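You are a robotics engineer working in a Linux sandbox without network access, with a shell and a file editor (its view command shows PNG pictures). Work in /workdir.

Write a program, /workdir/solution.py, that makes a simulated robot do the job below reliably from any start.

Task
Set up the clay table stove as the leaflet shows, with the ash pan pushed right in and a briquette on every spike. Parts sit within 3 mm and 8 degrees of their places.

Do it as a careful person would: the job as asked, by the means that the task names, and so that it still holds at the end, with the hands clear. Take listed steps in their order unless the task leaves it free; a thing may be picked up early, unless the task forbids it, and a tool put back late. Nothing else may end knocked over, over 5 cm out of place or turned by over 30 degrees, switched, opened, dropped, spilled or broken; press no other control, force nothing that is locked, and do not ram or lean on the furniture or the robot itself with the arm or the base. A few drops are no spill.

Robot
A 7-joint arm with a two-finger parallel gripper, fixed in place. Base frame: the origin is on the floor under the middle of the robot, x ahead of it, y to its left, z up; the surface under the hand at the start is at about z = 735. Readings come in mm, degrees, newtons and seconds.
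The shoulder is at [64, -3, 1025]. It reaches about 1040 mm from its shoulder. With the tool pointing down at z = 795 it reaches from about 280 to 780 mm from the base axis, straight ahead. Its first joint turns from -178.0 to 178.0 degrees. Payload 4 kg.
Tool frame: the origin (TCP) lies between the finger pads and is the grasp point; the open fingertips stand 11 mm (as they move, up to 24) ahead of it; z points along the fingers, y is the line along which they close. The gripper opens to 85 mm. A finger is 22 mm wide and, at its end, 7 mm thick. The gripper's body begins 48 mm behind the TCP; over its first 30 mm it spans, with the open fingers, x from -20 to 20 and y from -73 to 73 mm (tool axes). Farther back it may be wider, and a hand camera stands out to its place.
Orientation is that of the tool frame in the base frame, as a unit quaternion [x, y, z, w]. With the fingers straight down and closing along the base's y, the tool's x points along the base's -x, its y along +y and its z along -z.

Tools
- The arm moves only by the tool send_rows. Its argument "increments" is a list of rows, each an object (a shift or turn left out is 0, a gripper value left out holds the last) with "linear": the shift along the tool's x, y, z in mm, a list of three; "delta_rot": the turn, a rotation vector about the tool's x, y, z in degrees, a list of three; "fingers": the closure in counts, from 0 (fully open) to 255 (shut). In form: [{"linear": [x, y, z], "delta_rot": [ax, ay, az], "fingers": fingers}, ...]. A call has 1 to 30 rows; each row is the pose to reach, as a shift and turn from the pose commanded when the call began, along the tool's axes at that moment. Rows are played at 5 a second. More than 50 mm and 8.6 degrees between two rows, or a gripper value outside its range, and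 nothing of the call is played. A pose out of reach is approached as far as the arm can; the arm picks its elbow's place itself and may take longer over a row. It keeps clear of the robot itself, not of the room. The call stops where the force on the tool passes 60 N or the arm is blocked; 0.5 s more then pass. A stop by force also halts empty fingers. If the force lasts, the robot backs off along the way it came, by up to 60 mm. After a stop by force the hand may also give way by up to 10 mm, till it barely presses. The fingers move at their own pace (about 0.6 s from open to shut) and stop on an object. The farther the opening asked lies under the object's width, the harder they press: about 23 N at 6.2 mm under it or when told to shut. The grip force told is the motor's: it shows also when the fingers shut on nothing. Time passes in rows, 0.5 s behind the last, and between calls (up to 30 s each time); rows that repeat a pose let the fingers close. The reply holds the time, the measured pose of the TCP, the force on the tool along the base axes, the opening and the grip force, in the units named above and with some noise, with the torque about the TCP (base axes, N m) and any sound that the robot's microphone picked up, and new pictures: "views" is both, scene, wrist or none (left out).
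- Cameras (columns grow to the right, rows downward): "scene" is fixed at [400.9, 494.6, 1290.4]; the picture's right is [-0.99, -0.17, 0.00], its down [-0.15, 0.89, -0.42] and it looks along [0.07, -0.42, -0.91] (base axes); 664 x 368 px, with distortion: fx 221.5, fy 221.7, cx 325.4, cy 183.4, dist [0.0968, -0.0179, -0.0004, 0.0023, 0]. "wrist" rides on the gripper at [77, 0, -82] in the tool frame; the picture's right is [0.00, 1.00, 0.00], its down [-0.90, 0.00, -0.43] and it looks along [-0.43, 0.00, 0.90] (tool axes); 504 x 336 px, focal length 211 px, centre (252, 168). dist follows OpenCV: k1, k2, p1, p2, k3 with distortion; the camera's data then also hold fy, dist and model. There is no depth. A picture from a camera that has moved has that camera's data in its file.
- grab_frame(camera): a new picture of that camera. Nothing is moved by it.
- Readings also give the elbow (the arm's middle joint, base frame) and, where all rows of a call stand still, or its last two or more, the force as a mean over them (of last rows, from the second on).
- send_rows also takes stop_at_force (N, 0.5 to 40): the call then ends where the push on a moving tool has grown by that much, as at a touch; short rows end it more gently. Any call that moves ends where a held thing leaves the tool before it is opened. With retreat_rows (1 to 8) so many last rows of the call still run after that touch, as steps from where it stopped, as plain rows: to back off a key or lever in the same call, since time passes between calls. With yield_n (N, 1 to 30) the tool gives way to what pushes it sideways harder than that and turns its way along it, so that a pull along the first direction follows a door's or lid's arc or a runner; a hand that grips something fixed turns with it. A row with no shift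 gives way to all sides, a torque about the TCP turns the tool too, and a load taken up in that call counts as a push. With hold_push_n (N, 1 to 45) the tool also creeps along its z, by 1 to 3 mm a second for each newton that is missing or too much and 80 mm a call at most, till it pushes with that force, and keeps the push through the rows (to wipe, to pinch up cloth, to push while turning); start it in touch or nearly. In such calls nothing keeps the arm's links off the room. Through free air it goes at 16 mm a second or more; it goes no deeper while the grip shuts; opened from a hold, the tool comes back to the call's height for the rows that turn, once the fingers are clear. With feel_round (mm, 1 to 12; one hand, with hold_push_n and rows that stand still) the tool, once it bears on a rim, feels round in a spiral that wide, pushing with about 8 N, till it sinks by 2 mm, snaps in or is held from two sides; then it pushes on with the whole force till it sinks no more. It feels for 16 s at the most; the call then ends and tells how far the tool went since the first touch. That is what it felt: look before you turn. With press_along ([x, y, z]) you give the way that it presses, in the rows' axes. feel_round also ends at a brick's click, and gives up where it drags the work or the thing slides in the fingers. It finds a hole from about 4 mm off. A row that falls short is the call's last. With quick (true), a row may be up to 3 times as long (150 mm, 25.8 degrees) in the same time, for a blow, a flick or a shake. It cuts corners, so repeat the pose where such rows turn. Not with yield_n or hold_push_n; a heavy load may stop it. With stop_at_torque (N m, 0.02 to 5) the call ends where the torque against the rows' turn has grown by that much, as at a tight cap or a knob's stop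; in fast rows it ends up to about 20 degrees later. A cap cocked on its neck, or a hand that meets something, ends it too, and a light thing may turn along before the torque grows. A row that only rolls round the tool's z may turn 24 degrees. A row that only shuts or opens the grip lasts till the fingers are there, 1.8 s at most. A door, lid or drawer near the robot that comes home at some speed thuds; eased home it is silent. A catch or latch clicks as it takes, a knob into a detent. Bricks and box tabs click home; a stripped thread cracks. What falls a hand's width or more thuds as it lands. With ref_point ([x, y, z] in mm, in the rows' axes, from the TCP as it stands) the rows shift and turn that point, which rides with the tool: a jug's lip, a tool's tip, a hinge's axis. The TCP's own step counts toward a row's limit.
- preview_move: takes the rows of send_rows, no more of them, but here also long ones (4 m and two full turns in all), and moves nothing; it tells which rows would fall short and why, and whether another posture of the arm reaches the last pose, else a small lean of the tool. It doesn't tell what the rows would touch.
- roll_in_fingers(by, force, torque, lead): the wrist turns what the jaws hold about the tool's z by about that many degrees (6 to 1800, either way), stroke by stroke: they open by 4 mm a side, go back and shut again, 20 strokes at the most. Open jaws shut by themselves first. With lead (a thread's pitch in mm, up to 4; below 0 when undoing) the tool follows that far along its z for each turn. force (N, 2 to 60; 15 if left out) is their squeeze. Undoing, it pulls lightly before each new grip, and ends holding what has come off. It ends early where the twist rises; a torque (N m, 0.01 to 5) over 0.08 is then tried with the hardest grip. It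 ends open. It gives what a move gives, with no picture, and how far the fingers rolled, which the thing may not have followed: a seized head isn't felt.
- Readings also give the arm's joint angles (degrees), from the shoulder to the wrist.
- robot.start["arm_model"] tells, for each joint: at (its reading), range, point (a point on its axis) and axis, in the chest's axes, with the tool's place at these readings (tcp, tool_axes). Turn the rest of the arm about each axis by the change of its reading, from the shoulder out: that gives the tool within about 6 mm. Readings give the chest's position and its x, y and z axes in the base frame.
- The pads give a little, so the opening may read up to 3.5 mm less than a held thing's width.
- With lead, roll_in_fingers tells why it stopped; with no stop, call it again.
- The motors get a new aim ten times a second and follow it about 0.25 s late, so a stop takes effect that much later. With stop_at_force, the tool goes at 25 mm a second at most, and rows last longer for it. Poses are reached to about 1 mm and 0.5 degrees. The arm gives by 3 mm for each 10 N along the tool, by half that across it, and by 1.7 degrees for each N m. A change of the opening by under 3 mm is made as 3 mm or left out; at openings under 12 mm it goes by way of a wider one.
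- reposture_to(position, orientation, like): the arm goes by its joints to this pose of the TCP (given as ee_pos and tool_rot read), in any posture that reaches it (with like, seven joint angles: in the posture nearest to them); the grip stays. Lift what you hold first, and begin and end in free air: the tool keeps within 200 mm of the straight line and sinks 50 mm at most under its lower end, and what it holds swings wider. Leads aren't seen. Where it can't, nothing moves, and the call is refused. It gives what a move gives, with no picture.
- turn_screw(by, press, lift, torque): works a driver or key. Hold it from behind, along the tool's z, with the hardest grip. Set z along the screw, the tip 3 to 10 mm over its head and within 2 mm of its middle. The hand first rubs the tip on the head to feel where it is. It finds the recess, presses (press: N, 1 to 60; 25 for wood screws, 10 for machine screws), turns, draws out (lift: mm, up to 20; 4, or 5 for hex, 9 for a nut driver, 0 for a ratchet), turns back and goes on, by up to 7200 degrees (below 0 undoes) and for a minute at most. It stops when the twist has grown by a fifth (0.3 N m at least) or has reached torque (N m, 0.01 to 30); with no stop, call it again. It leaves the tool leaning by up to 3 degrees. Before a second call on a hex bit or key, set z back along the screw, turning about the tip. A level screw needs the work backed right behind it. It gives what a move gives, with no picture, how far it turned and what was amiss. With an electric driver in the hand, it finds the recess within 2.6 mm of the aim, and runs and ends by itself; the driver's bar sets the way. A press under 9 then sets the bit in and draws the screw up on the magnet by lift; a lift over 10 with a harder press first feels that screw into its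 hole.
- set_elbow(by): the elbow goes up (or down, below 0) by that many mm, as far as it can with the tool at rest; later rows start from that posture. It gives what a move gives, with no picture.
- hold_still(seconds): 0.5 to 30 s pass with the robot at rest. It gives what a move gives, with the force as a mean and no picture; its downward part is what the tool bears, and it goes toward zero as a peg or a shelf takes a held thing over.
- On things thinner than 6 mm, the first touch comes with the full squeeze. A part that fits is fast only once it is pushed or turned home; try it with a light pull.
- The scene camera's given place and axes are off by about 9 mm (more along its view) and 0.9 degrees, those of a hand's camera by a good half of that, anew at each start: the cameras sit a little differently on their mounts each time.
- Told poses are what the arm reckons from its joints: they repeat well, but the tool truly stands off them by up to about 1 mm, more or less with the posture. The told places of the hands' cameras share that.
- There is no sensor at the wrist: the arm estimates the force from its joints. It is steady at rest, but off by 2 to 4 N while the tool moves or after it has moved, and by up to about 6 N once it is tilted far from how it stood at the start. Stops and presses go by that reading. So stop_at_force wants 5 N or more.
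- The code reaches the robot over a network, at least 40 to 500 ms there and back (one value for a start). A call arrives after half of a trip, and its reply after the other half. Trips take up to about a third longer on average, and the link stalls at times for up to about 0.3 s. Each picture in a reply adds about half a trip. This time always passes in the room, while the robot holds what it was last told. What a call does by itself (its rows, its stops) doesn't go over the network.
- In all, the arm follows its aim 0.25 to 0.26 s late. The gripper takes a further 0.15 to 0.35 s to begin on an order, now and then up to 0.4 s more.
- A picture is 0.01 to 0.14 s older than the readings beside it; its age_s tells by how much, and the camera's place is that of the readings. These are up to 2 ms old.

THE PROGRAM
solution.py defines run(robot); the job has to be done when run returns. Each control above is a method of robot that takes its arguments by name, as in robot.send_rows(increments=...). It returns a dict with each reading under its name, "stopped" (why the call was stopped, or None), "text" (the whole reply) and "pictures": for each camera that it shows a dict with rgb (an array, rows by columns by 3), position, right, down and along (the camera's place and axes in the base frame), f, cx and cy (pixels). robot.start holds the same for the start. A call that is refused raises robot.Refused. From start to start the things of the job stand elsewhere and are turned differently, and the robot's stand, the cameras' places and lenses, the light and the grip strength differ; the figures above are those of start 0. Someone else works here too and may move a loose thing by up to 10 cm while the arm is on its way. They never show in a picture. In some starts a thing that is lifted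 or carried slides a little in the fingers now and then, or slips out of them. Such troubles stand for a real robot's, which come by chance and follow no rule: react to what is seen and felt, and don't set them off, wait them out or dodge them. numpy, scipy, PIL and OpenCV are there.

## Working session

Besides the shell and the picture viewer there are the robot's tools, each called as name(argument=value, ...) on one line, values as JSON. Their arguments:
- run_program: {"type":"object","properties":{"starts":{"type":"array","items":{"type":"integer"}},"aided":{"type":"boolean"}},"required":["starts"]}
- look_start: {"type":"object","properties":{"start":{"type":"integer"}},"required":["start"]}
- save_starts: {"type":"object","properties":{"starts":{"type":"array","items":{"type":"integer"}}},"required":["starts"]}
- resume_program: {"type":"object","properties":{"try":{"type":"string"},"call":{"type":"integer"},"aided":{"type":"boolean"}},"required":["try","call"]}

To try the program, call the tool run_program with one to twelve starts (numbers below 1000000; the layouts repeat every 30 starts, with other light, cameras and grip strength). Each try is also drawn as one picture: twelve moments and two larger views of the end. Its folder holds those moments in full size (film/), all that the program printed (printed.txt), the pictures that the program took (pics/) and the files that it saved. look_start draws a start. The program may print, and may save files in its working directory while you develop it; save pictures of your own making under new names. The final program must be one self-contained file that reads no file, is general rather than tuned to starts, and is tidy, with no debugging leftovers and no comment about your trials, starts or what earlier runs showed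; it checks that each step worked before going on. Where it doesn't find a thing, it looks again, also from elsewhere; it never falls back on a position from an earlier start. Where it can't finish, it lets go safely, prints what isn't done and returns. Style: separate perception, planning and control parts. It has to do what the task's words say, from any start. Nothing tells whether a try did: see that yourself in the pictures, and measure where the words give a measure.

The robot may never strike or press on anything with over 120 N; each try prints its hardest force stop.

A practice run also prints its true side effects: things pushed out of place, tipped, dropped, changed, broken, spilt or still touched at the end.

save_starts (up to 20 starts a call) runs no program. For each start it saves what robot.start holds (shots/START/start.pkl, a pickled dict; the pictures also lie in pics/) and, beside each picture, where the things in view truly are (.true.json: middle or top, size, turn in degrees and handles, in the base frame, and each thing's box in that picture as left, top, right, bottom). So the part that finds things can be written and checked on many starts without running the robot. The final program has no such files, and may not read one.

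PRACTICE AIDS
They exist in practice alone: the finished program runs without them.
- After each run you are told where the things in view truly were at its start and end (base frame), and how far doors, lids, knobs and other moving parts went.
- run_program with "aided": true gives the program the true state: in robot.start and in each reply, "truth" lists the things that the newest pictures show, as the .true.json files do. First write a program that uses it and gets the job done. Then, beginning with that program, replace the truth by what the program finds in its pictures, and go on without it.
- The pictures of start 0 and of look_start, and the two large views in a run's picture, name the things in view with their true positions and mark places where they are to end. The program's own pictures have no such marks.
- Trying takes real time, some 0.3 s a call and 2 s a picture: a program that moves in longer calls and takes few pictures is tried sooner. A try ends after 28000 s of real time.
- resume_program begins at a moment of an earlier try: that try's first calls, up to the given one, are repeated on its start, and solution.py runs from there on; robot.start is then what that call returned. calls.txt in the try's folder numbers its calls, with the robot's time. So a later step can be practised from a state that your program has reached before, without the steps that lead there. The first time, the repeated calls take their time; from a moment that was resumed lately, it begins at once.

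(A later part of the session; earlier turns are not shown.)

View /workdir/pics/v.png

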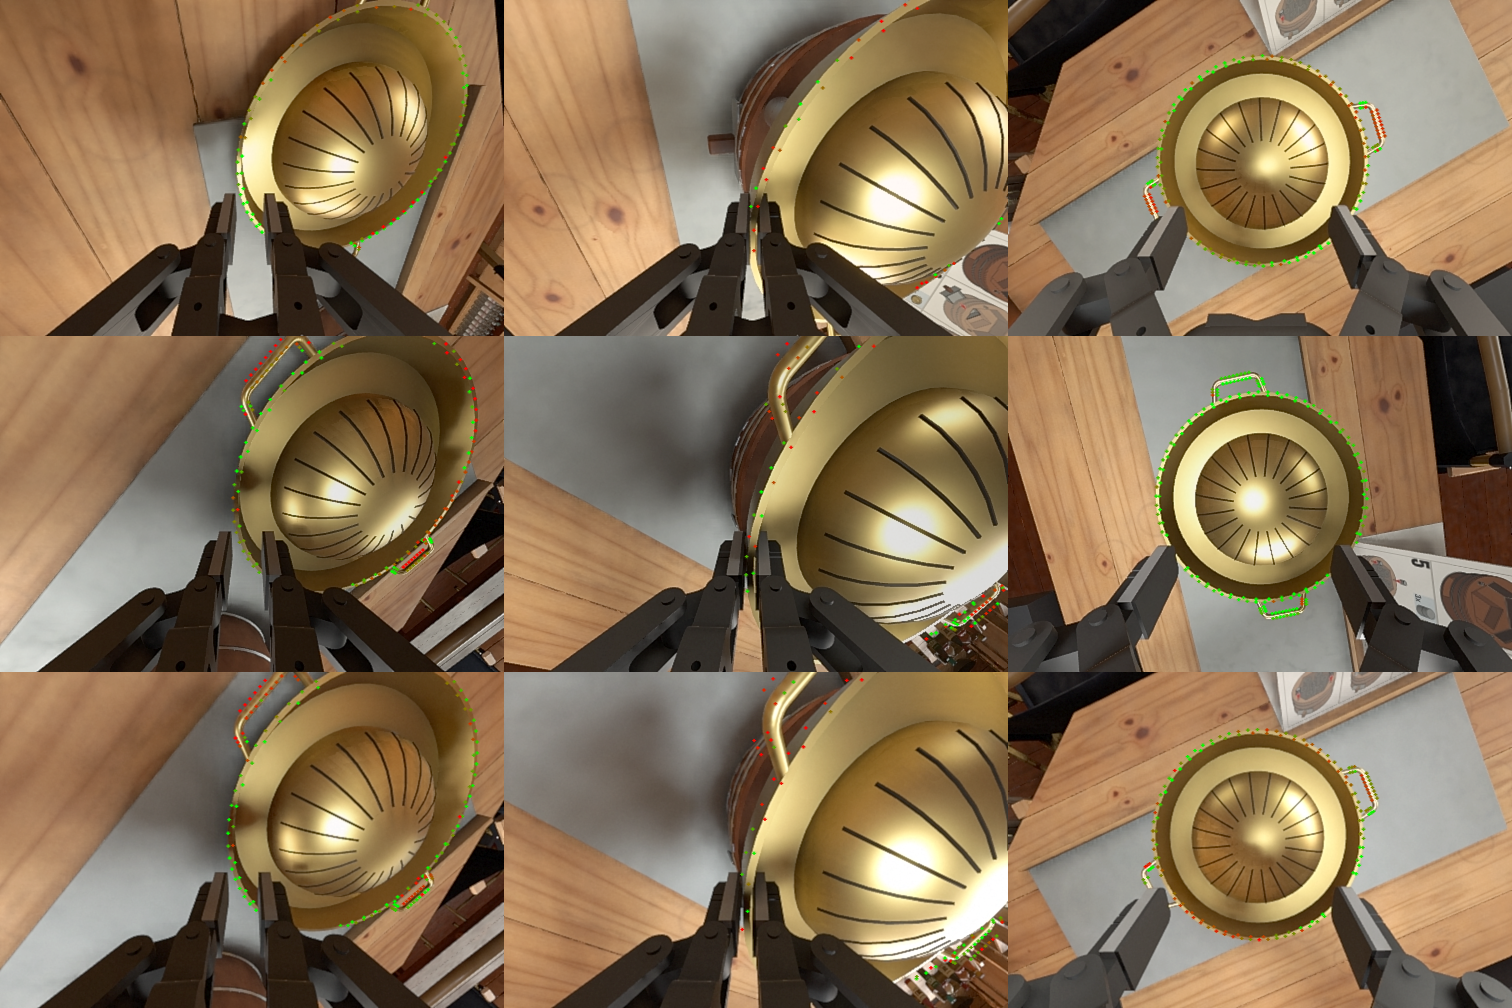

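```bash
cd /workdir && ls && wc -l src/*.py dev/*.py && cat src/a_geometry.py src/b_models.py
```

```text
__pycache__
all.txt
build.sh
dev
mont.py
old
pics
runs
shots
solution.py
src
start0
   109 src/a_geometry.py
   243 src/b_models.py
   429 src/c_perception.py
   271 src/d_planning.py
   476 src/e_control.py
    40 dev/ba.py
    71 dev/base.py
    28 dev/collect.py
     6 dev/crop.py
    11 dev/e1.py
    20 dev/e2.py
    25 dev/e3.py
    26 dev/e4.py
    39 dev/e5.py
    24 dev/e6.py
    30 dev/e7.py
    20 dev/e8.py
    18 dev/kin.py
    56 dev/lib.py
    12 dev/m1.py
    29 dev/m2.py
    48 dev/m3.py
    40 dev/m4.py
    16 dev/m5.py
    18 dev/m6.py
    90 dev/meas.py
     8 dev/mont2.py
    11 dev/p1.py
    38 dev/p2.py
    17 dev/p3.py
    22 dev/p4.py
    10 dev/p5.py
    13 dev/p6.py
     9 dev/p7.py
    25 dev/p8.py
    34 dev/plan1.py
    67 dev/probe.py
     6 dev/q1.py
    11 dev/q2.py
    30 dev/q3.py
    10 dev/q4.py
    10 dev/show.py
    11 dev/t41.py
    65 dev/tune.py
  2592 total
"""Sets up the clay table stove: ash pan, grate, briquettes, pan rests, grill pan.

Lengths are in mm, angles in degrees, poses are 4x4 matrices in the base frame.
The file has five parts: geometry, models, perception, planning, control.
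"""
import collections
import functools
import itertools
import math
from dataclasses import dataclass, replace

import cv2
import numpy as np
from scipy import fft
from scipy.spatial import ConvexHull
from scipy.spatial.transform import Rotation


# =============================================================================
# Geometry
# =============================================================================

UP = np.array([0.0, 0.0, 1.0])


def shift(x=0.0, y=0.0, z=0.0):
    pose = np.eye(4)
    pose[:3, 3] = x, y, z
    return pose


def turn(x=0.0, y=0.0, z=0.0):
    """The pose that turns by the rotation vector (x, y, z)."""
    pose = np.eye(4)
    pose[:3, :3] = cv2.Rodrigues(np.radians([float(x), float(y), float(z)]))[0]
    return pose


def inverse(pose):
    return np.linalg.inv(pose)


def apply(pose, points):
    return np.asarray(points, float) @ pose[:3, :3].T + pose[:3, 3]


def origin(pose):
    return pose[:3, 3]


def located(pose, position):
    """The same orientation at another position."""
    pose = pose.copy()
    pose[:3, 3] = position
    return pose


def raised(pose, by):
    return shift(z=by) @ pose


def at_height(pose, z):
    return raised(pose, z - pose[2, 3])


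def rotation_vector(pose):
    return Rotation.from_matrix(pose[:3, :3]).as_rotvec(degrees=True)


def wrap(angle, period=360.0):
    return (angle + period / 2) % period - period / 2


def bearing(vector):
    return math.degrees(math.atan2(vector[1], vector[0]))


def heading(angle):
    return np.array([math.cos(math.radians(angle)), math.sin(math.radians(angle)), 0.0])


def yaw(pose):
    return bearing(pose[:3, 0])


def tilt(pose):
    return math.degrees(math.acos(np.clip(pose[2, 2], -1, 1)))


def distance(a, b):
    return float(np.linalg.norm(origin(a) - origin(b)))


def angle_between(a, b):
    return float(np.linalg.norm(rotation_vector(inverse(a) @ b)))


def hand(side, lean=0.0):
    """Tool orientation: camera towards bearing `side`, fingers pointing `lean` out of plumb that way."""
    return turn(z=side) @ turn(y=-lean) @ turn(x=180)


def lean_and_side(pose):
    """Splits a tool orientation into a lean (a level rotation vector, as seen from the side) and the camera's side."""
    axis = np.cross(-UP, pose[:3, 2])
    size = np.linalg.norm(axis)
    lean = axis / max(size, 1e-9) * math.degrees(math.atan2(size, -pose[2, 2]))
    side = yaw(turn(*-lean) @ pose)
    return apply(turn(z=-side), lean), side


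# =============================================================================
# Models
# =============================================================================

def polygon(radius, z, sides, centre=(0.0, 0.0)):
    angles = np.arange(sides) * 2 * np.pi / sides
    return np.c_[centre[0] + radius * np.cos(angles), centre[1] + radius * np.sin(angles), np.full(sides, z)]


def rectangle(x0, x1, y0, y1, z):
    return np.array([[x0, y0, z], [x1, y0, z], [x1, y1, z], [x0, y1, z]], float)


def box(x0, x1, y0, y1, z0, z1):
    return np.vstack([rectangle(x0, x1, y0, y1, z0), rectangle(x0, x1, y0, y1, z1)])


def prism(radius, z0, z1, sides=12, centre=(0.0, 0.0)):
    return np.vstack([polygon(radius, z0, sides, centre), polygon(radius, z1, sides, centre)])


def wall(*rings, pieces):
    """Cuts a closed wall, given by the rings of its cross-section's corners, into convex pieces."""
    return [np.vstack([ring[np.arange(k * len(ring) // pieces, (k + 1) * len(ring) // pieces + 1) % len(ring)]
                       for ring in rings]) for k in range(pieces)]


def line(a, b, count):
    """Samples of a straight edge, as rows of a point and a direction."""
    a, b = np.array(a, float), np.array(b, float)
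    shares = np.arange(1, count + 1)[:, None] / (count + 1)
    return np.c_[a + (b - a) * shares, np.tile((b - a) / np.linalg.norm(b - a), (count, 1))]


def loop(corners, spacing):
    ends = zip(corners, np.roll(corners, -1, axis=0))
    return np.vstack([line(a, b, max(2, int(np.linalg.norm(b - a) / spacing))) for a, b in ends])


def circle(radius, z, count, centre=(0.0, 0.0)):
    spokes = polygon(1.0, 0.0, count)
    return np.c_[polygon(radius, z, count, centre), np.cross(UP, spokes)]


def uprights(lower, upper, count):
    return np.vstack([line(a, b, count) for a, b in zip(lower, upper)])


class Shape:
    """A rigid part: convex solids for hiding and collisions, sharp edges and round rods for seeing it.

    The origin is the middle of its underside. It looks the same after a turn by `period` about z.
    """

    def __init__(self, name, solids, edges=(), rods=(), period=360):
        self.name, self.rods, self.period = name, rods, period
        self.edges = np.vstack([np.zeros((0, 6)), *edges])
        self.solids = solids
        self.corners = np.vstack(solids)
        self.centre = (self.corners.min(0) + self.corners.max(0)) / 2
        self.radius = np.linalg.norm(self.corners - self.centre, axis=1).max()
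        faces = [np.unique(ConvexHull(solid).equations.round(4), axis=0) for solid in solids]
        most = max(map(len, faces))
        self.faces = np.array([np.resize(planes, (most, 4)) for planes in faces])

    def skin(self):
        """Points spread over and through its solids."""
        shares = np.linspace(0, 1, 7)[:, None, None, None]
        points = np.vstack([(solid[:, None] * shares + solid * (1 - shares)).reshape(-1, 3) for solid in self.solids])
        spacing = np.where(np.linalg.norm(points, axis=1, keepdims=True) < 70, 5, 14)
        _, first = np.unique(np.c_[np.round(points / spacing), spacing], axis=0, return_index=True)
        return np.vstack([self.corners, points[first]])

    def contours(self, eye):
        """Samples of its edges and of its rods' outlines as they appear from `eye`."""
        samples = [self.edges]
        for a, b, radius, count in self.rods:
            a, b = np.array(a, float), np.array(b, float)
            across = np.cross(b - a, eye - a)
            towards = np.cross(across, b - a)
            gap = np.linalg.norm(across) / np.linalg.norm(b - a)
            if gap > radius:
                inward = towards / np.linalg.norm(towards) * radius ** 2 / gap
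                aside = across / np.linalg.norm(across) * radius * math.sqrt(1 - (radius / gap) ** 2)
                samples += [line(a + offset, b + offset, count) for offset in (inward + aside, inward - aside)]
        return np.vstack(samples)

    def hides(self, points, eye, shrink):
        """Which lines of sight pass through it, made smaller by `shrink` all round."""
        normals = self.faces[..., :3]
        height = normals @ points.T + self.faces[..., 3:] + shrink
        climb = normals @ (eye - points).T
        crossing = -height / np.where(np.abs(climb) < 1e-9, 1e-9, climb)
        enter = np.where(climb < 0, crossing, 0.0).max(1).clip(0, None)
        leave = np.where(climb >= 0, crossing, 1.0).min(1).clip(None, 1)
        return (enter < leave).any(0)

    def gaps(self, points):
        """A lower bound on each point's distance from it, below zero inside."""
        return (self.faces[..., :3] @ points.T + self.faces[..., 3:]).max(1).min(0)


@dataclass(eq=False)
class Thing:
    shape: Shape
    pose: np.ndarray
    support: float = 0.0
    shown: int = 0

    @property
    def centre(self):
        return apply(self.pose, self.shape.centre)

    @property
    def corners(self):
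        return apply(self.pose, self.shape.corners)

    def gaps(self, points):
        return self.shape.gaps(apply(inverse(self.pose), points))

    def gap_to(self, other):
        if np.linalg.norm(self.centre - other.centre) > self.shape.radius + other.shape.radius + 60:
            return 60.0
        return min(a.gaps(apply(b.pose, b.shape.skin)).min() for a, b in ((self, other), (other, self)))


STOVE_RADIUS, STOVE_HEIGHT, LEDGE_HEIGHT, SLOT_FLOOR = 112.8, 100.0, 46.0, 12.5
PINS = [99.0 * heading(angle)[:2] for angle in (30, 150, 270)]
SPIKES = [54.0 * heading(angle)[:2] for angle in range(0, 360, 60)]
GRATE_THICKNESS, BRIQUETTE_HEIGHT, REST_HEIGHT, BOARD_THICKNESS = 5.0, 52.0, 26.0, 10.0


def stove_shape():
    """The slot for the ash pan opens towards -x."""
    mouth, lip, ledge = (polygon(97, z, 6) for z in (STOVE_HEIGHT, 95.3, LEDGE_HEIGHT))
    foot = np.vstack([polygon(104, 0, 24), polygon(108.2, LEDGE_HEIGHT, 24)])
    cheek = np.vstack([foot[foot[:, 1] > 43], rectangle(-94, 94, 43, 44, 0), rectangle(-99, 99, 43, 44, LEDGE_HEIGHT)])
    solids = wall(polygon(STOVE_RADIUS, STOVE_HEIGHT, 24), polygon(108.2, LEDGE_HEIGHT, 24), mouth, ledge, pieces=6)
    solids += [cheek, cheek * [1, -1, 1], box(60, 104, -43, 43, 0, LEDGE_HEIGHT), box(-102, 60, -43, 43, 0, SLOT_FLOOR)]
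    solids += [prism(5, STOVE_HEIGHT, 112, 8, pin) for pin in PINS]
    edges = [circle(STOVE_RADIUS, STOVE_HEIGHT, 60), loop(mouth, 12), loop(lip, 12), loop(ledge, 12),
             uprights(ledge, lip, 3)]
    for z in (SLOT_FLOOR, LEDGE_HEIGHT):
        edges += [line((-65, y, z), (60, y, z), 8) for y in (-43, 43)] + [line((60, -43, z), (60, 43, z), 6)]
    rods = [((*pin, STOVE_HEIGHT), (*pin, 111), 5.0, 3) for pin in PINS]
    return Shape("stove", solids, edges, rods)


def board_shape():
    """The kit's board, with its rail along the side towards +x."""
    top = rectangle(-160, 160, -440, 440, BOARD_THICKNESS)
    solids = [box(-160, 160, -440, 440, 0, BOARD_THICKNESS), box(150, 160, -440, 440, 0, 26)]
    return Shape("board", solids, [line(top[3], top[0], 60), line(top[0], top[1], 20), line(top[2], top[3], 20)])


def ash_pan_shape():
    """The handle points towards -x."""
    rim, floor = rectangle(-60, 97.2, -38.5, 38.5, 23.4), rectangle(-57.5, 95.5, -35.7, 35.7, 3.5)
    plate, handle = box(-68.5, -66.2, -46.6, 46.6, 0, 30.5), box(-98.3, -68.5, -9, 9, 5, 23.3)
    solids = wall(rim, rectangle(-59, 97, -37.2, 37.2, 0), rectangle(-59, 96.2, -37.5, 37.5, 23.4), floor, pieces=4)
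    solids += [box(-66, 95, -35, 35, 0, 3.5), plate, handle]
    edges = [loop(floor, 10), loop(handle[4:], 5), line(plate[4], plate[7], 10), line(plate[5], plate[6], 10),
             uprights(plate[[0, 3]], plate[[4, 7]], 4)]
    rods = [(rim[k], rim[(k + 1) % 4], 0.8, (10, 5)[k % 2]) for k in range(4)]
    return Shape("ash pan", solids, edges, rods)


def grate_shape():
    edges = [loop(polygon(93.5, GRATE_THICKNESS - 0.5, 6), 9), circle(9, 62, 12)]
    for angle in range(30, 360, 60):
        edges += [circle(size, GRATE_THICKNESS - 0.5, 6, reach * heading(angle))
                  for reach, size in ((30, 4.7), (48, 5.7), (67, 5.7))]
    solids = [prism(93.5, 0, GRATE_THICKNESS - 0.5, 6), prism(5, 4, 46, 8), prism(9, 46, 62)]
    solids += [prism(3.8, 4, 22, 6, spike) for spike in SPIKES]
    rods = [((0, 0, 8), (0, 0, 44), 5.0, 4), ((0, 0, 46), (0, 0, 62), 9.0, 4)]
    rods += [((*spike, 6), (*spike, 19), 4.0, 2) for spike in SPIKES]
    return Shape("grate", solids, edges, rods, period=60)


def briquette_shape():
    bottom, top = polygon(20, 0, 6), polygon(20, BRIQUETTE_HEIGHT, 6)
    edges = [loop(top, 4), loop(bottom, 6), uprights(bottom, top, 6), circle(6.25, 0, 10),
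             circle(6.25, BRIQUETTE_HEIGHT, 10)]
    return Shape("briquette", [np.vstack([bottom, top])], edges, period=60)


def rest_shape():
    edges = [circle(11, REST_HEIGHT, 18), circle(12, 24.5, 18), circle(12, 0, 18), circle(6, 0, 12)]
    solid = np.vstack([prism(12, 0, 24.5, 18), polygon(11, REST_HEIGHT, 18)])
    return Shape("pan rest", [solid], edges, [((0, 0, 0), (0, 0, 24.5), 12.0, 5)], period=0)


def grill_pan_shape():
    """The handles point along x."""
    solids = wall(polygon(125, 30, 24), polygon(121.3, 30, 24), polygon(114, 4.5, 24), polygon(117.5, 0, 24), pieces=24)
    solids += [prism(116, 0, 4.5), np.vstack([polygon(84, 4.5, 8), polygon(62, 40, 8), polygon(25, 60, 8)])]
    rods = []
    for end in (1, -1):
        rods += [((end * 141.5, -20, 32.5), (end * 141.5, 20, 32.5), 2.7, 8)]
        rods += [((end * 127, y * 27.5, 29), (end * 138, y * 25, 31.5), 2.7, 3) for y in (1, -1)]
        solids += [box(end * 124, end * 144, -30, 30, 26, 28)]
    return Shape("grill pan", solids, [circle(125, 30, 72), circle(121.3, 30, 48)], rods, period=180)


def fingertip_reach(opening):
    """How far the fingertips stand ahead of the TCP."""
    return float(np.interp(opening, (24, 35, 50, 70, 85), (24, 22.8, 20.6, 16, 11)))


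@functools.cache
def fingers_shape(opening):
    """Fingers and palm in the tool frame: what the hand camera sees of the hand."""
    inner, tip = opening / 2, fingertip_reach(opening)
    pad = box(-11, 11, inner, inner + 7.5, tip - 37.5, tip)
    back = np.vstack([rectangle(-8, 8, inner + 7, inner + 10, tip - 4),
                      box(-8, 8, inner + 7, inner + 14, tip - 40, tip - 10)])
    link = np.vstack([rectangle(-14, 14, inner + 3, inner + 16, tip - 37),
                      rectangle(-14, 14, inner + 2, inner + 32, tip - 48),
                      rectangle(-20, 20, 0.4 * inner, inner + 32, tip - 60),
                      box(-20, 20, 5, max(inner + 31, 62), -87, -63)])
    sides = [part * [1, side, 1] for part in (pad, back, link) for side in (1, -1)]
    return Shape("fingers", sides + [box(-20, 20, -30, 30, -65, -48)])


@functools.cache
def hand_shape(opening):
    """The whole hand in the tool frame: fingers, body, wrist and camera."""
    body = [prism(38, -125, -65, 8), prism(47, -260, -125, 8), box(38, 110, -27, 27, -125, -72)]
    return Shape("hand", fingers_shape(opening).solids + body)


STOVE, BOARD, ASH_PAN, GRATE = stove_shape(), board_shape(), ash_pan_shape(), grate_shape()
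BRIQUETTE, REST, GRILL_PAN = briquette_shape(), rest_shape(), grill_pan_shape()
REST_SOCKET = Shape("socket", REST.solids, [circle(6, 0, 24)])
KIT = {GRILL_PAN: 1, GRATE: 1, ASH_PAN: 1, BRIQUETTE: len(SPIKES), REST: len(PINS)}

# Unseen bodies in the stove's frame: the table, the space behind the board, and the ash pan's way into its slot.
TABLE = Shape("table", [box(-900, 900, -1200, 1200, -60, -BOARD_THICKNESS)])
BACKDROP = Shape("backdrop", [np.vstack([rectangle(140, 400, -700, 700, -10), rectangle(295, 400, -700, 700, 270)])])
RUNWAY = Shape("runway", [box(-340, -100, -54, 54, 8, 150)])
```

```bash
cd /workdir && cat src/c_perception.py
```

```text
# =============================================================================
# Perception
# =============================================================================

class Camera:
    """The hand camera's place on the tool, shared by all its pictures so that it can be refined later."""

    def __init__(self, picture, tool):
        told = shift(*picture["position"])
        axes = np.array([picture["right"], picture["down"], picture["along"]]).T
        told[:3, :3] = Rotation.from_matrix(axes).as_matrix()
        self.mount = inverse(tool) @ told


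class View:
    """A picture of the hand camera, with the hand as it stood."""

    def __init__(self, picture, tool, opening, camera):
        self.image = picture["rgb"].astype(np.float32)
        self.focal, self.middle = picture["f"], np.array([picture["cx"], picture["cy"]]) - 0.5
        self.size = np.array(self.image.shape[1::-1])
        self.camera = camera
        self.hand = Thing(fingers_shape(round(opening)), tool)
        steps = np.diff(cv2.blur(self.image, (1, 3)), axis=1)
        self.grain = max(0.6, float(np.percentile(np.sqrt((steps ** 2).mean(2)), 35)))

    @property
    def pose(self):
        return self.hand.pose @ self.camera.mount

    def project(self, points):
        seen = apply(inverse(self.pose), points)
        return seen[:, :2] / np.maximum(seen[:, 2:], 1.0) * self.focal + self.middle

    def shows(self, points, thing, blockers):
        """Which points of the thing are in the picture and not hidden by the hand or the blockers."""
        pixels, eye = self.project(points), origin(self.pose)
        shown = ((pixels > 3) & (pixels < self.size - 4)).all(1)
        sight = thing.centre - eye
        for blocker, shrink in [(self.hand, -1.0)] + [(blocker, 0.4) for blocker in blockers]:
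            offset = blocker.centre - eye
            miss = offset - sight * np.clip(offset @ sight / (sight @ sight), 0, 1)
            if shown.any() and np.linalg.norm(miss) < blocker.shape.radius + thing.shape.radius:
                local = inverse(blocker.pose)
                shown[shown] = ~blocker.shape.hides(apply(local, points[shown]), apply(local, eye), shrink)
        return shown

    def sample(self, pixels):
        pixels = pixels.astype(np.float32)
        return cv2.remap(self.image, pixels[..., 0], pixels[..., 1], cv2.INTER_CUBIC, borderMode=cv2.BORDER_REPLICATE)

    def nearest_edges(self, pixels, normals, span):
        """For each pixel, the offset along its normal of the likeliest edge, and how distinct that is (0 to 1)."""
        offsets = np.arange(-span - 1, span + 1.01, 0.5)
        probes = pixels[:, None] + offsets[:, None] * normals[:, None]
        along = (normals[:, ::-1] * [-1, 1])[:, None]
        profiles = sum(self.sample(probes + k * along) for k in (-1, 0, 1)) / 3
        slope = np.sqrt(((profiles[:, 2:] - profiles[:, :-2]) ** 2).mean(2))
        peaks = (slope[:, 1:-1] >= slope[:, :-2]) & (slope[:, 1:-1] > slope[:, 2:])
        offsets = offsets[2:-2]
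        merit = peaks * np.sqrt(slope[:, 1:-1]) * np.exp(-0.85 * (offsets / span) ** 2)
        best, rows = merit.argmax(1), np.arange(len(pixels))
        before, peak, after = (slope[rows, best + k] for k in range(3))
        offset = offsets[best] + 0.25 * (before - after) / np.minimum(before - 2 * peak + after, -1e-6)
        distinct = np.clip((peak / self.grain - 1.5) / 3, 0, 1) * peaks[rows, best]
        return np.clip(offset, -span - 1, span + 1), distinct

    def match(self, thing, others, span):
        """Pairs the thing's visible contours with edges in the picture."""
        contours = thing.shape.contours(apply(inverse(thing.pose), origin(self.pose)))
        points, directions = apply(thing.pose, contours[:, :3]), contours[:, 3:] @ thing.pose[:3, :3].T
        shown = self.shows(points, thing, [thing, *others])
        if not shown.any():
            return None
        points, pixels = points[shown], self.project(points[shown])
        tangents = self.project(points + 0.1 * directions[shown]) - pixels
        normals = tangents[:, ::-1] * [-1, 1] / np.linalg.norm(tangents, axis=1, keepdims=True).clip(1e-9)
        offsets, distinct = self.nearest_edges(pixels, normals, span)
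        seen = apply(inverse(self.pose), points)
        slopes = np.c_[normals, -(normals * seen[:, :2]).sum(1) / seen[:, 2]] * self.focal / seen[:, 2:]
        return Match(points, slopes @ self.pose[:3, :3].T, offsets, distinct)

    def overhead(self, height, area):
        """The picture as a map of the level plane at that height, and where that map is valid."""
        plane = np.array([[area.cell, 0, area.low[0]], [0, area.cell, area.low[1]], [0, 0, height], [0, 0, 1]])
        lens = np.array([[self.focal, 0, self.middle[0]], [0, self.focal, self.middle[1]], [0, 0, 1]])
        warp = lens @ (inverse(self.pose) @ plane)[:3]
        free = np.ones(self.image.shape[:2], np.uint8)
        for solid in self.hand.shape.solids:
            outline = cv2.convexHull(self.project(apply(self.hand.pose, solid)).clip(-4000, 4000).astype(np.int32))
            cv2.fillConvexPoly(free, outline, 0)
        free = cv2.erode(free, np.ones((9, 9), np.uint8), borderValue=0)
        flags = cv2.INTER_LINEAR | cv2.WARP_INVERSE_MAP
        return (cv2.warpPerspective(self.image, warp, area.size, flags=flags),
                cv2.warpPerspective(free, warp, area.size, flags=flags))


@dataclass
class Match:
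    """Contour points, how their pixels move across the edge per mm, and where the picture has that edge."""
    points: np.ndarray
    slopes: np.ndarray
    offsets: np.ndarray
    distinct: np.ndarray

    def rows(self, frame):
        """How the pixels move with a shift and a turn of the points in that frame."""
        slopes, arms = self.slopes @ frame[:3, :3], apply(inverse(frame), self.points)
        return np.c_[slopes, np.radians(np.cross(arms, slopes))]


def robust_step(rows, offsets, weights, scale, spread, taken):
    """The step that best explains the offsets, outliers aside, with the total kept near zero by `spread`."""
    stiffness = (0.6 / np.maximum(spread, 1e-4)) ** 2
    step = np.zeros(len(spread))
    for _ in range(5):
        weighted = rows.T * weights / (1 + ((offsets - rows @ step) / scale) ** 2)
        step = np.linalg.solve(weighted @ rows + np.diag(stiffness), weighted @ offsets - stiffness * taken)
    return step


def small_motion(step):
    return shift(*step[:3]) @ turn(*step[3:])


WIDE_SPANS, NEAR_SPANS = (8, 6, 4, 3, 2, 1.5, 1.5), (4, 3, 2, 1.5, 1.5)
ON_A_SURFACE = (10, 10, 0.2, 0.05, 0.05, 10)
IN_A_SEAT = (3, 3, 0.3, 0.3, 0.3, 3)
ANY_WAY = (10, 10, 10, 10, 10, 10)

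# Shares of a contour that a picture must confirm. Mirroring steel and black on black show only faintly.
ABSENT, FAINT, BELIEVED, CONFIRMED = 0.33, 0.46, 0.53, 0.6


def fit(thing, views, others, spread, spans=NEAR_SPANS, frame=None):
    """The thing moved so that its contours meet the pictures' edges.

    `spread` tells how far it may shift and turn along the axes of `frame` (the base's, at its middle).
    """
    frame = shift(*thing.centre) if frame is None else frame
    fitted, taken = Thing(thing.shape, thing.pose), np.zeros(6)
    for span in spans:
        matches = [match for view in views if (match := view.match(fitted, others, span))]
        if not matches:
            break
        taken += robust_step(np.vstack([match.rows(frame) for match in matches]),
                             np.concatenate([match.offsets for match in matches]),
                             np.concatenate([match.distinct for match in matches]), span / 4, spread, taken)
        fitted.pose = frame @ small_motion(taken) @ inverse(frame) @ thing.pose
    return rated(fitted, views, others)


def rated(thing, views, others):
    """Notes how many of the thing's contour points are in view, and the share that the pictures confirm."""
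    matches = [match for view in views if (match := view.match(thing, others, 1.5))]
    votes = [match.distinct * np.exp(-(match.offsets / 0.8) ** 2) for match in matches]
    thing.shown = sum(map(len, votes))
    thing.support = float(np.concatenate(votes).mean()) if thing.shown >= 20 else 0.0
    return thing


def evidence(thing):
    return (thing.support - 0.4) * math.sqrt(thing.shown)


def off_colour(thing, views, others):
    """How far a briquette is from looking black, or a pan rest from looking like steel; 0 where it does."""
    if thing.shape not in (BRIQUETTE, REST):
        return 0.0
    points = apply(thing.pose, 0.6 * thing.shape.corners + 0.4 * thing.shape.centre)
    pixels = [(view, view.project(points[view.shows(points, thing, others)])) for view in views]
    colours = np.vstack([np.zeros((1, 3))] + [view.sample(seen[None])[0] for view, seen in pixels if len(seen)])
    light = np.percentile(colours.max(1), 80)
    tint = np.percentile(np.ptp(colours, axis=1) / (colours.max(1) + 15), 70)
    return max(0.0, tint - 0.2) + max(0.0, light - 120 if thing.shape is BRIQUETTE else 110 - light) / 400


def likelier(expected, unexpected):
    """The expected fit, unless the other one is clearly better. Few contour points make for a weak case."""
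    margin = 0.04 + 0.8 / math.sqrt(max(unexpected.shown, 1))
    return unexpected if unexpected.support > expected.support + margin else expected


def calibrate(camera, stove, views):
    """Refines the camera's mount together with the stove's pose, from views of the stove from several sides."""
    told, frame, first = camera.mount, shift(*stove.centre), stove.pose
    spread, taken = np.array([20, 20, 10, 0.05, 0.05, 5, 6, 6, 6, 1, 1, 1]), np.zeros(12)
    for span in (12, 10) + WIDE_SPANS:
        matches = [(view, match) for view in views if (match := view.match(stove, [], span))]
        taken += robust_step(np.vstack([np.c_[match.rows(frame), -match.rows(view.pose)] for view, match in matches]),
                             np.concatenate([match.offsets for _, match in matches]),
                             np.concatenate([match.distinct for _, match in matches]), span / 4, spread, taken)
        stove.pose = frame @ small_motion(taken[:6]) @ inverse(frame) @ first
        camera.mount = told @ small_motion(taken[6:])
    rated(stove, views, [])


class EdgeMap:
    """Edge directions of some views, laid out on level planes, in which outlines are looked for."""

    def __init__(self, views, low, high, cell=2.0):
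        self.views, self.low, self.cell = views, np.array(low, float), cell
        self.size = tuple(fft.next_fast_len(int(length / cell)) for length in np.subtract(high, low))
        self.layers = {}

    def _layer(self, height):
        if height not in self.layers:
            total, cover = 0.0, 0.0
            for view in self.views:
                image, valid = view.overhead(height, self)
                image = cv2.GaussianBlur(image, (0, 0), 0.8)
                dx, dy = (cv2.Sobel(image, cv2.CV_32F, *order, scale=1 / 8) for order in ((1, 0), (0, 1)))
                doubled = (dx * dx - dy * dy).mean(2) + 2j * (dx * dy).mean(2)
                total = total + valid * doubled / ((dx * dx + dy * dy).mean(2) + (2.5 * view.grain) ** 2)
                cover = cover + valid
            self.layers[height] = fft.fft2((total / np.maximum(cover, 1)).astype(np.complex64))
        return self.layers[height]

    def _agreement(self, shape, pose):
        """How well the shape's outline from above fits, for every shift of the pose across the map."""
        eye = apply(inverse(pose), [0.0, 0.0, 1e4])
        contours = shape.contours(eye)
        contours = contours[~shape.hides(contours[:, :3] + 0.3 * pose[2, :3], eye, -0.1)]
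        points, directions = apply(pose, contours[:, :3]), contours[:, 3:] @ pose[:3, :3].T
        heights = np.round(points[:, 2] / 3) * 3
        spectrum, count = 0.0, 0
        for height in np.unique(heights):
            chosen = (heights == height) & (np.abs(directions[:, 2]) < 0.3)
            if chosen.sum() >= 0.15 * len(points):
                stencil = np.zeros(self.size[::-1], np.complex64)
                column, row = np.round(points[chosen, :2] / self.cell).astype(int).T
                np.add.at(stencil, (row % self.size[1], column % self.size[0]),
                          -(directions[chosen, 0] + 1j * directions[chosen, 1]) ** 2)
                spectrum = spectrum + self._layer(height) * fft.fft2(stencil).conj()
                count += chosen.sum()
        return fft.ifft2(spectrum).real / count

    def propose(self, shape, poses, count):
        """The best places for the shape, each in the best of the given poses (which stand at x = y = 0)."""
        best, choice = np.full(self.size[::-1], -1.0), np.zeros(self.size[::-1], int)
        for index, pose in enumerate(poses):
            agreement = self._agreement(shape, pose)
            choice[agreement > best] = index
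            best = np.maximum(best, agreement)
        proposals = []
        for _ in range(count):
            row, column = np.unravel_index(best.argmax(), best.shape)
            place = self.low + self.cell * np.array([column, row])
            proposals.append(Thing(shape, shift(*place) @ poses[choice[row, column]]))
            cv2.circle(best, (int(column), int(row)), int(16 / self.cell), -1.0, -1)
        return proposals


UPRIGHT, ON_ITS_SIDE, UPSIDE_DOWN = turn(), turn(x=90), turn(x=180)

# For each part: the ways it can lie, each with the turns about the vertical that are worth trying.
ATTITUDES = {
    GRILL_PAN: [(UPRIGHT, range(0, 180, 8))],
    GRATE: [(UPRIGHT, range(0, 60, 4))],
    ASH_PAN: [(UPRIGHT, range(0, 360, 4))],
    BRIQUETTE: [(UPRIGHT, range(0, 60, 12)), (ON_ITS_SIDE, range(0, 180, 10))],
    REST: [(UPRIGHT, [0]), (UPSIDE_DOWN, [0]), (ON_ITS_SIDE, range(0, 180, 15))],
}


def resting(shape, orientation, level):
    """The pose with that orientation in which the shape lies on the level, centred over x = y = 0."""
    middle, lowest = apply(orientation, shape.centre), apply(orientation, shape.corners)[:, 2].min()
    return shift(-middle[0], -middle[1], level - lowest) @ orientation


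def turned(thing, rotation):
    """The thing turned about its middle, along its own axes."""
    return Thing(thing.shape, thing.pose @ shift(*thing.shape.centre) @ rotation @ shift(*-thing.shape.centre))


def right_way_round(thing, views=(), others=()):
    """A briquette with its upper end as its top, or a pan rest with its socket where the views show it."""
    ways = [thing, replace(thing, pose=turned(thing, UPSIDE_DOWN).pose)]
    if thing.shape is BRIQUETTE:
        return min(ways, key=lambda way: tilt(way.pose))
    if thing.shape is REST and views:
        sockets = [fit(Thing(REST_SOCKET, way.pose), views, others, (0.5, 0.5, 0.5, 1, 1, 1), (2, 1.5)) for way in ways]
        return ways[int(np.argmax([socket.support if socket.shown >= 20 else BELIEVED for socket in sockets]))]
    return thing


def find_stove(views, table_height):
    """The stove's rough pose from views of the whole table."""
    edge_map = EdgeMap(views, (250, -500), (1000, 900), cell=3.0)
    poses = [shift(z=table_height + BOARD_THICKNESS) @ turn(z=angle) for angle in range(0, 360, 6)]
    fits = [fit(stove, views, [], (10, 10, 10, 0.05, 0.05, 10), WIDE_SPANS) for stove in edge_map.propose(STOVE, poses, 3)]
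    return max(fits, key=evidence)


def find_in_hand(shape, grasp, view, others):
    """A held thing as the view shows it. `grasp` is its pose in the tool frame as last known."""
    pads = view.hand.pose @ shift(z=12)
    spread = (1, 0.7, 1.2, 4, 2, 0.3) if shape is GRILL_PAN else (0.6, 0.5, 1.2, 0.3, 0.6, 0.5)

    def best(asides, depths, pitches):
        starts = [Thing(shape, pads @ shift(x=aside, z=depth) @ turn(y=pitch) @ shift(z=-12) @ grasp)
                  for aside, depth, pitch in itertools.product(asides, depths, pitches)]
        return max((fit(start, [view], others, spread, WIDE_SPANS[1:], pads) for start in starts), key=evidence)

    found = likelier(best([0], [0], [0]), best([0], (-4, 4, 8, 12, 16), [0]))
    if found.support < FAINT:
        found = likelier(found, best((-10, -5, 0, 5, 10), (-5, 0, 6, 12), (-20, -10, 0, 10, 20)))
    return found


class Scene:
    """What is known of the bench: the stove on its board, the parts in place, and the loose ones."""

    def __init__(self, stove):
        self.stove = stove
        self.board = Thing(BOARD, stove.pose @ shift(-32, 0, -BOARD_THICKNESS))
        self.bounds = [self.board, Thing(TABLE, stove.pose), Thing(BACKDROP, stove.pose)]
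        self.level = stove.pose[2, 3]
        self.placed, self.loose, self.refuted = {}, [], []

    def things(self, without=None):
        return [thing for thing in [self.stove, *self.placed.values(), *self.loose] if thing is not without]

    def obstacles(self, without=None):
        return self.things(without) + self.bounds

    @property
    def top(self):
        return max(thing.corners[:, 2].max() for thing in self.things())

    def on_board(self, points):
        return self.board.gaps(np.c_[points[:, :2], np.full(len(points), self.level - 5)]) < 0

    def missing(self, shape):
        return KIT[shape] - sum(thing.shape is shape for thing in self.things())

    def _tipped(self, thing):
        """The thing as it would lie across the board's edge, with one end on the table."""
        for angle in (3.5, 7):
            slope = shift(*thing.centre) @ turn(*-angle * self.board.pose[:3, 1]) @ shift(*-thing.centre) @ thing.pose
            lowest = apply(slope, thing.shape.corners)[:, 2].min()
            yield Thing(thing.shape, raised(slope, self.level - BOARD_THICKNESS - lowest))

    def _sightings(self, shape, edge_map):
        """Fits of the shape to whatever looks like it on the board or on the table."""
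        others, views = self.things(), edge_map.views
        for (attitude, angles), drop in itertools.product(ATTITUDES[shape], (0, BOARD_THICKNESS)):
            poses = [resting(shape, turn(z=angle) @ attitude, self.level - drop) for angle in angles]
            for proposal in edge_map.propose(shape, poses, 2 * self.missing(shape) + 3):
                over = self.on_board(proposal.corners)
                if (over.any() if drop == 0 else not over.all()):
                    yield fit(proposal, views, others, ON_A_SURFACE)
                if over.any() and not over.all():
                    yield from (fit(start, views, others, ANY_WAY) for start in self._tipped(proposal))

    def _is_free(self, thing):
        return (all(thing.gap_to(other) > -4 for other in self.things())
                and all(thing.gap_to(bound) > -6 for bound in self.bounds))

    def _credit(self, thing, views):
        """How far a sighting is believed: less where little of it shows, or where it lies oddly."""
        doubt = 4 / max(thing.shown, 1) + off_colour(thing, views, self.things()) + 0.03 * (tilt(thing.pose) > 1)
        refuted = any(other.shape is thing.shape and distance(other.pose, thing.pose) < 8 for other in self.refuted)
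        return thing.support - doubt - 0.08 * refuted

    def find_loose(self, views, hints=()):
        """Looks for all parts that are not in place. `hints` are things worth checking where they are said to be."""
        self.loose = []
        edge_map = EdgeMap(views, (250, -500), (1000, 900))
        for shape in KIT:
            if not self.missing(shape):
                continue
            fits = [thing for thing in self._sightings(shape, edge_map) if thing.support > BELIEVED]
            credits = {thing: self._credit(thing, views) for thing in fits}
            for hint in hints:
                if hint.shape is shape and (thing := self.locate(hint, views)).shown > 60:
                    credits[thing] = self._credit(thing, views) + BELIEVED - FAINT
            for thing in sorted(credits, key=credits.get, reverse=True):
                if self.missing(shape) and credits[thing] > BELIEVED and self._is_free(thing):
                    self.loose.append(right_way_round(thing))

    def locate(self, thing, views):
        """A thing that should be about there. It takes several views to tell that it lies another way."""
        others = self.things(thing)
        found = fit(thing, views, others, IN_A_SEAT, WIDE_SPANS[1:])
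        return likelier(found, fit(thing, views, others, ANY_WAY, WIDE_SPANS)) if len(views) > 1 else found

    def settle(self, thing, views):
        """Works out from close views how a small thing lies. Forgets it if it isn't there."""
        self.loose.remove(thing)
        others = self.things()
        starts = [turned(thing, turn(z=roll) @ turn(x=pitch))
                  for roll in ((0, 20, 40) if thing.shape is BRIQUETTE else (0, 90)) for pitch in (0, 15, -15)]
        free = max((fit(start, views, others, ANY_WAY, WIDE_SPANS) for start in starts), key=evidence)
        found = likelier(fit(thing, views, others, ON_A_SURFACE, WIDE_SPANS), free)
        if found.support > FAINT:
            self.loose.append(right_way_round(found, views, others))
        else:
            self.refuted.append(thing)

    def follow(self, thing, view):
        """Updates a loose thing from a close view. False where it, or one next to it, is not where it was."""
        found = fit(thing, [view], self.things(thing), ON_A_SURFACE, WIDE_SPANS[1:])
        faint = thing.shape is REST or distance(found.pose, thing.pose) < 2.5
        if found.support < (FAINT if faint else CONFIRMED):
            self.refuted.append(thing)
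            return False
        thing.pose = found.pose
        for other in self.loose:
            if other is not thing and other.gap_to(thing) < 60:
                seen = fit(other, [view], self.things(other), ON_A_SURFACE)
                if seen.shown > 40 and seen.support < ABSENT:
                    return False
        return True

    def seated(self, thing, views):
        """A part on the stove, as the views show it relative to the stove."""
        found = self.locate(thing, views)
        others = [found, *(other for other in self.placed.values() if other is not thing)]
        found.pose = inverse(self.drift(views, others)) @ found.pose
        return found

    def drift(self, views, others):
        """How far the stove appears shifted in these views, which tells the arm's error in their postures."""
        seen = fit(self.stove, views, others, (0.7, 0.7, 0.15, 0.01, 0.01, 0.05), NEAR_SPANS[1:])
        return shift(*(origin(seen.pose) - origin(self.stove.pose))) if seen.support > CONFIRMED else shift()
```

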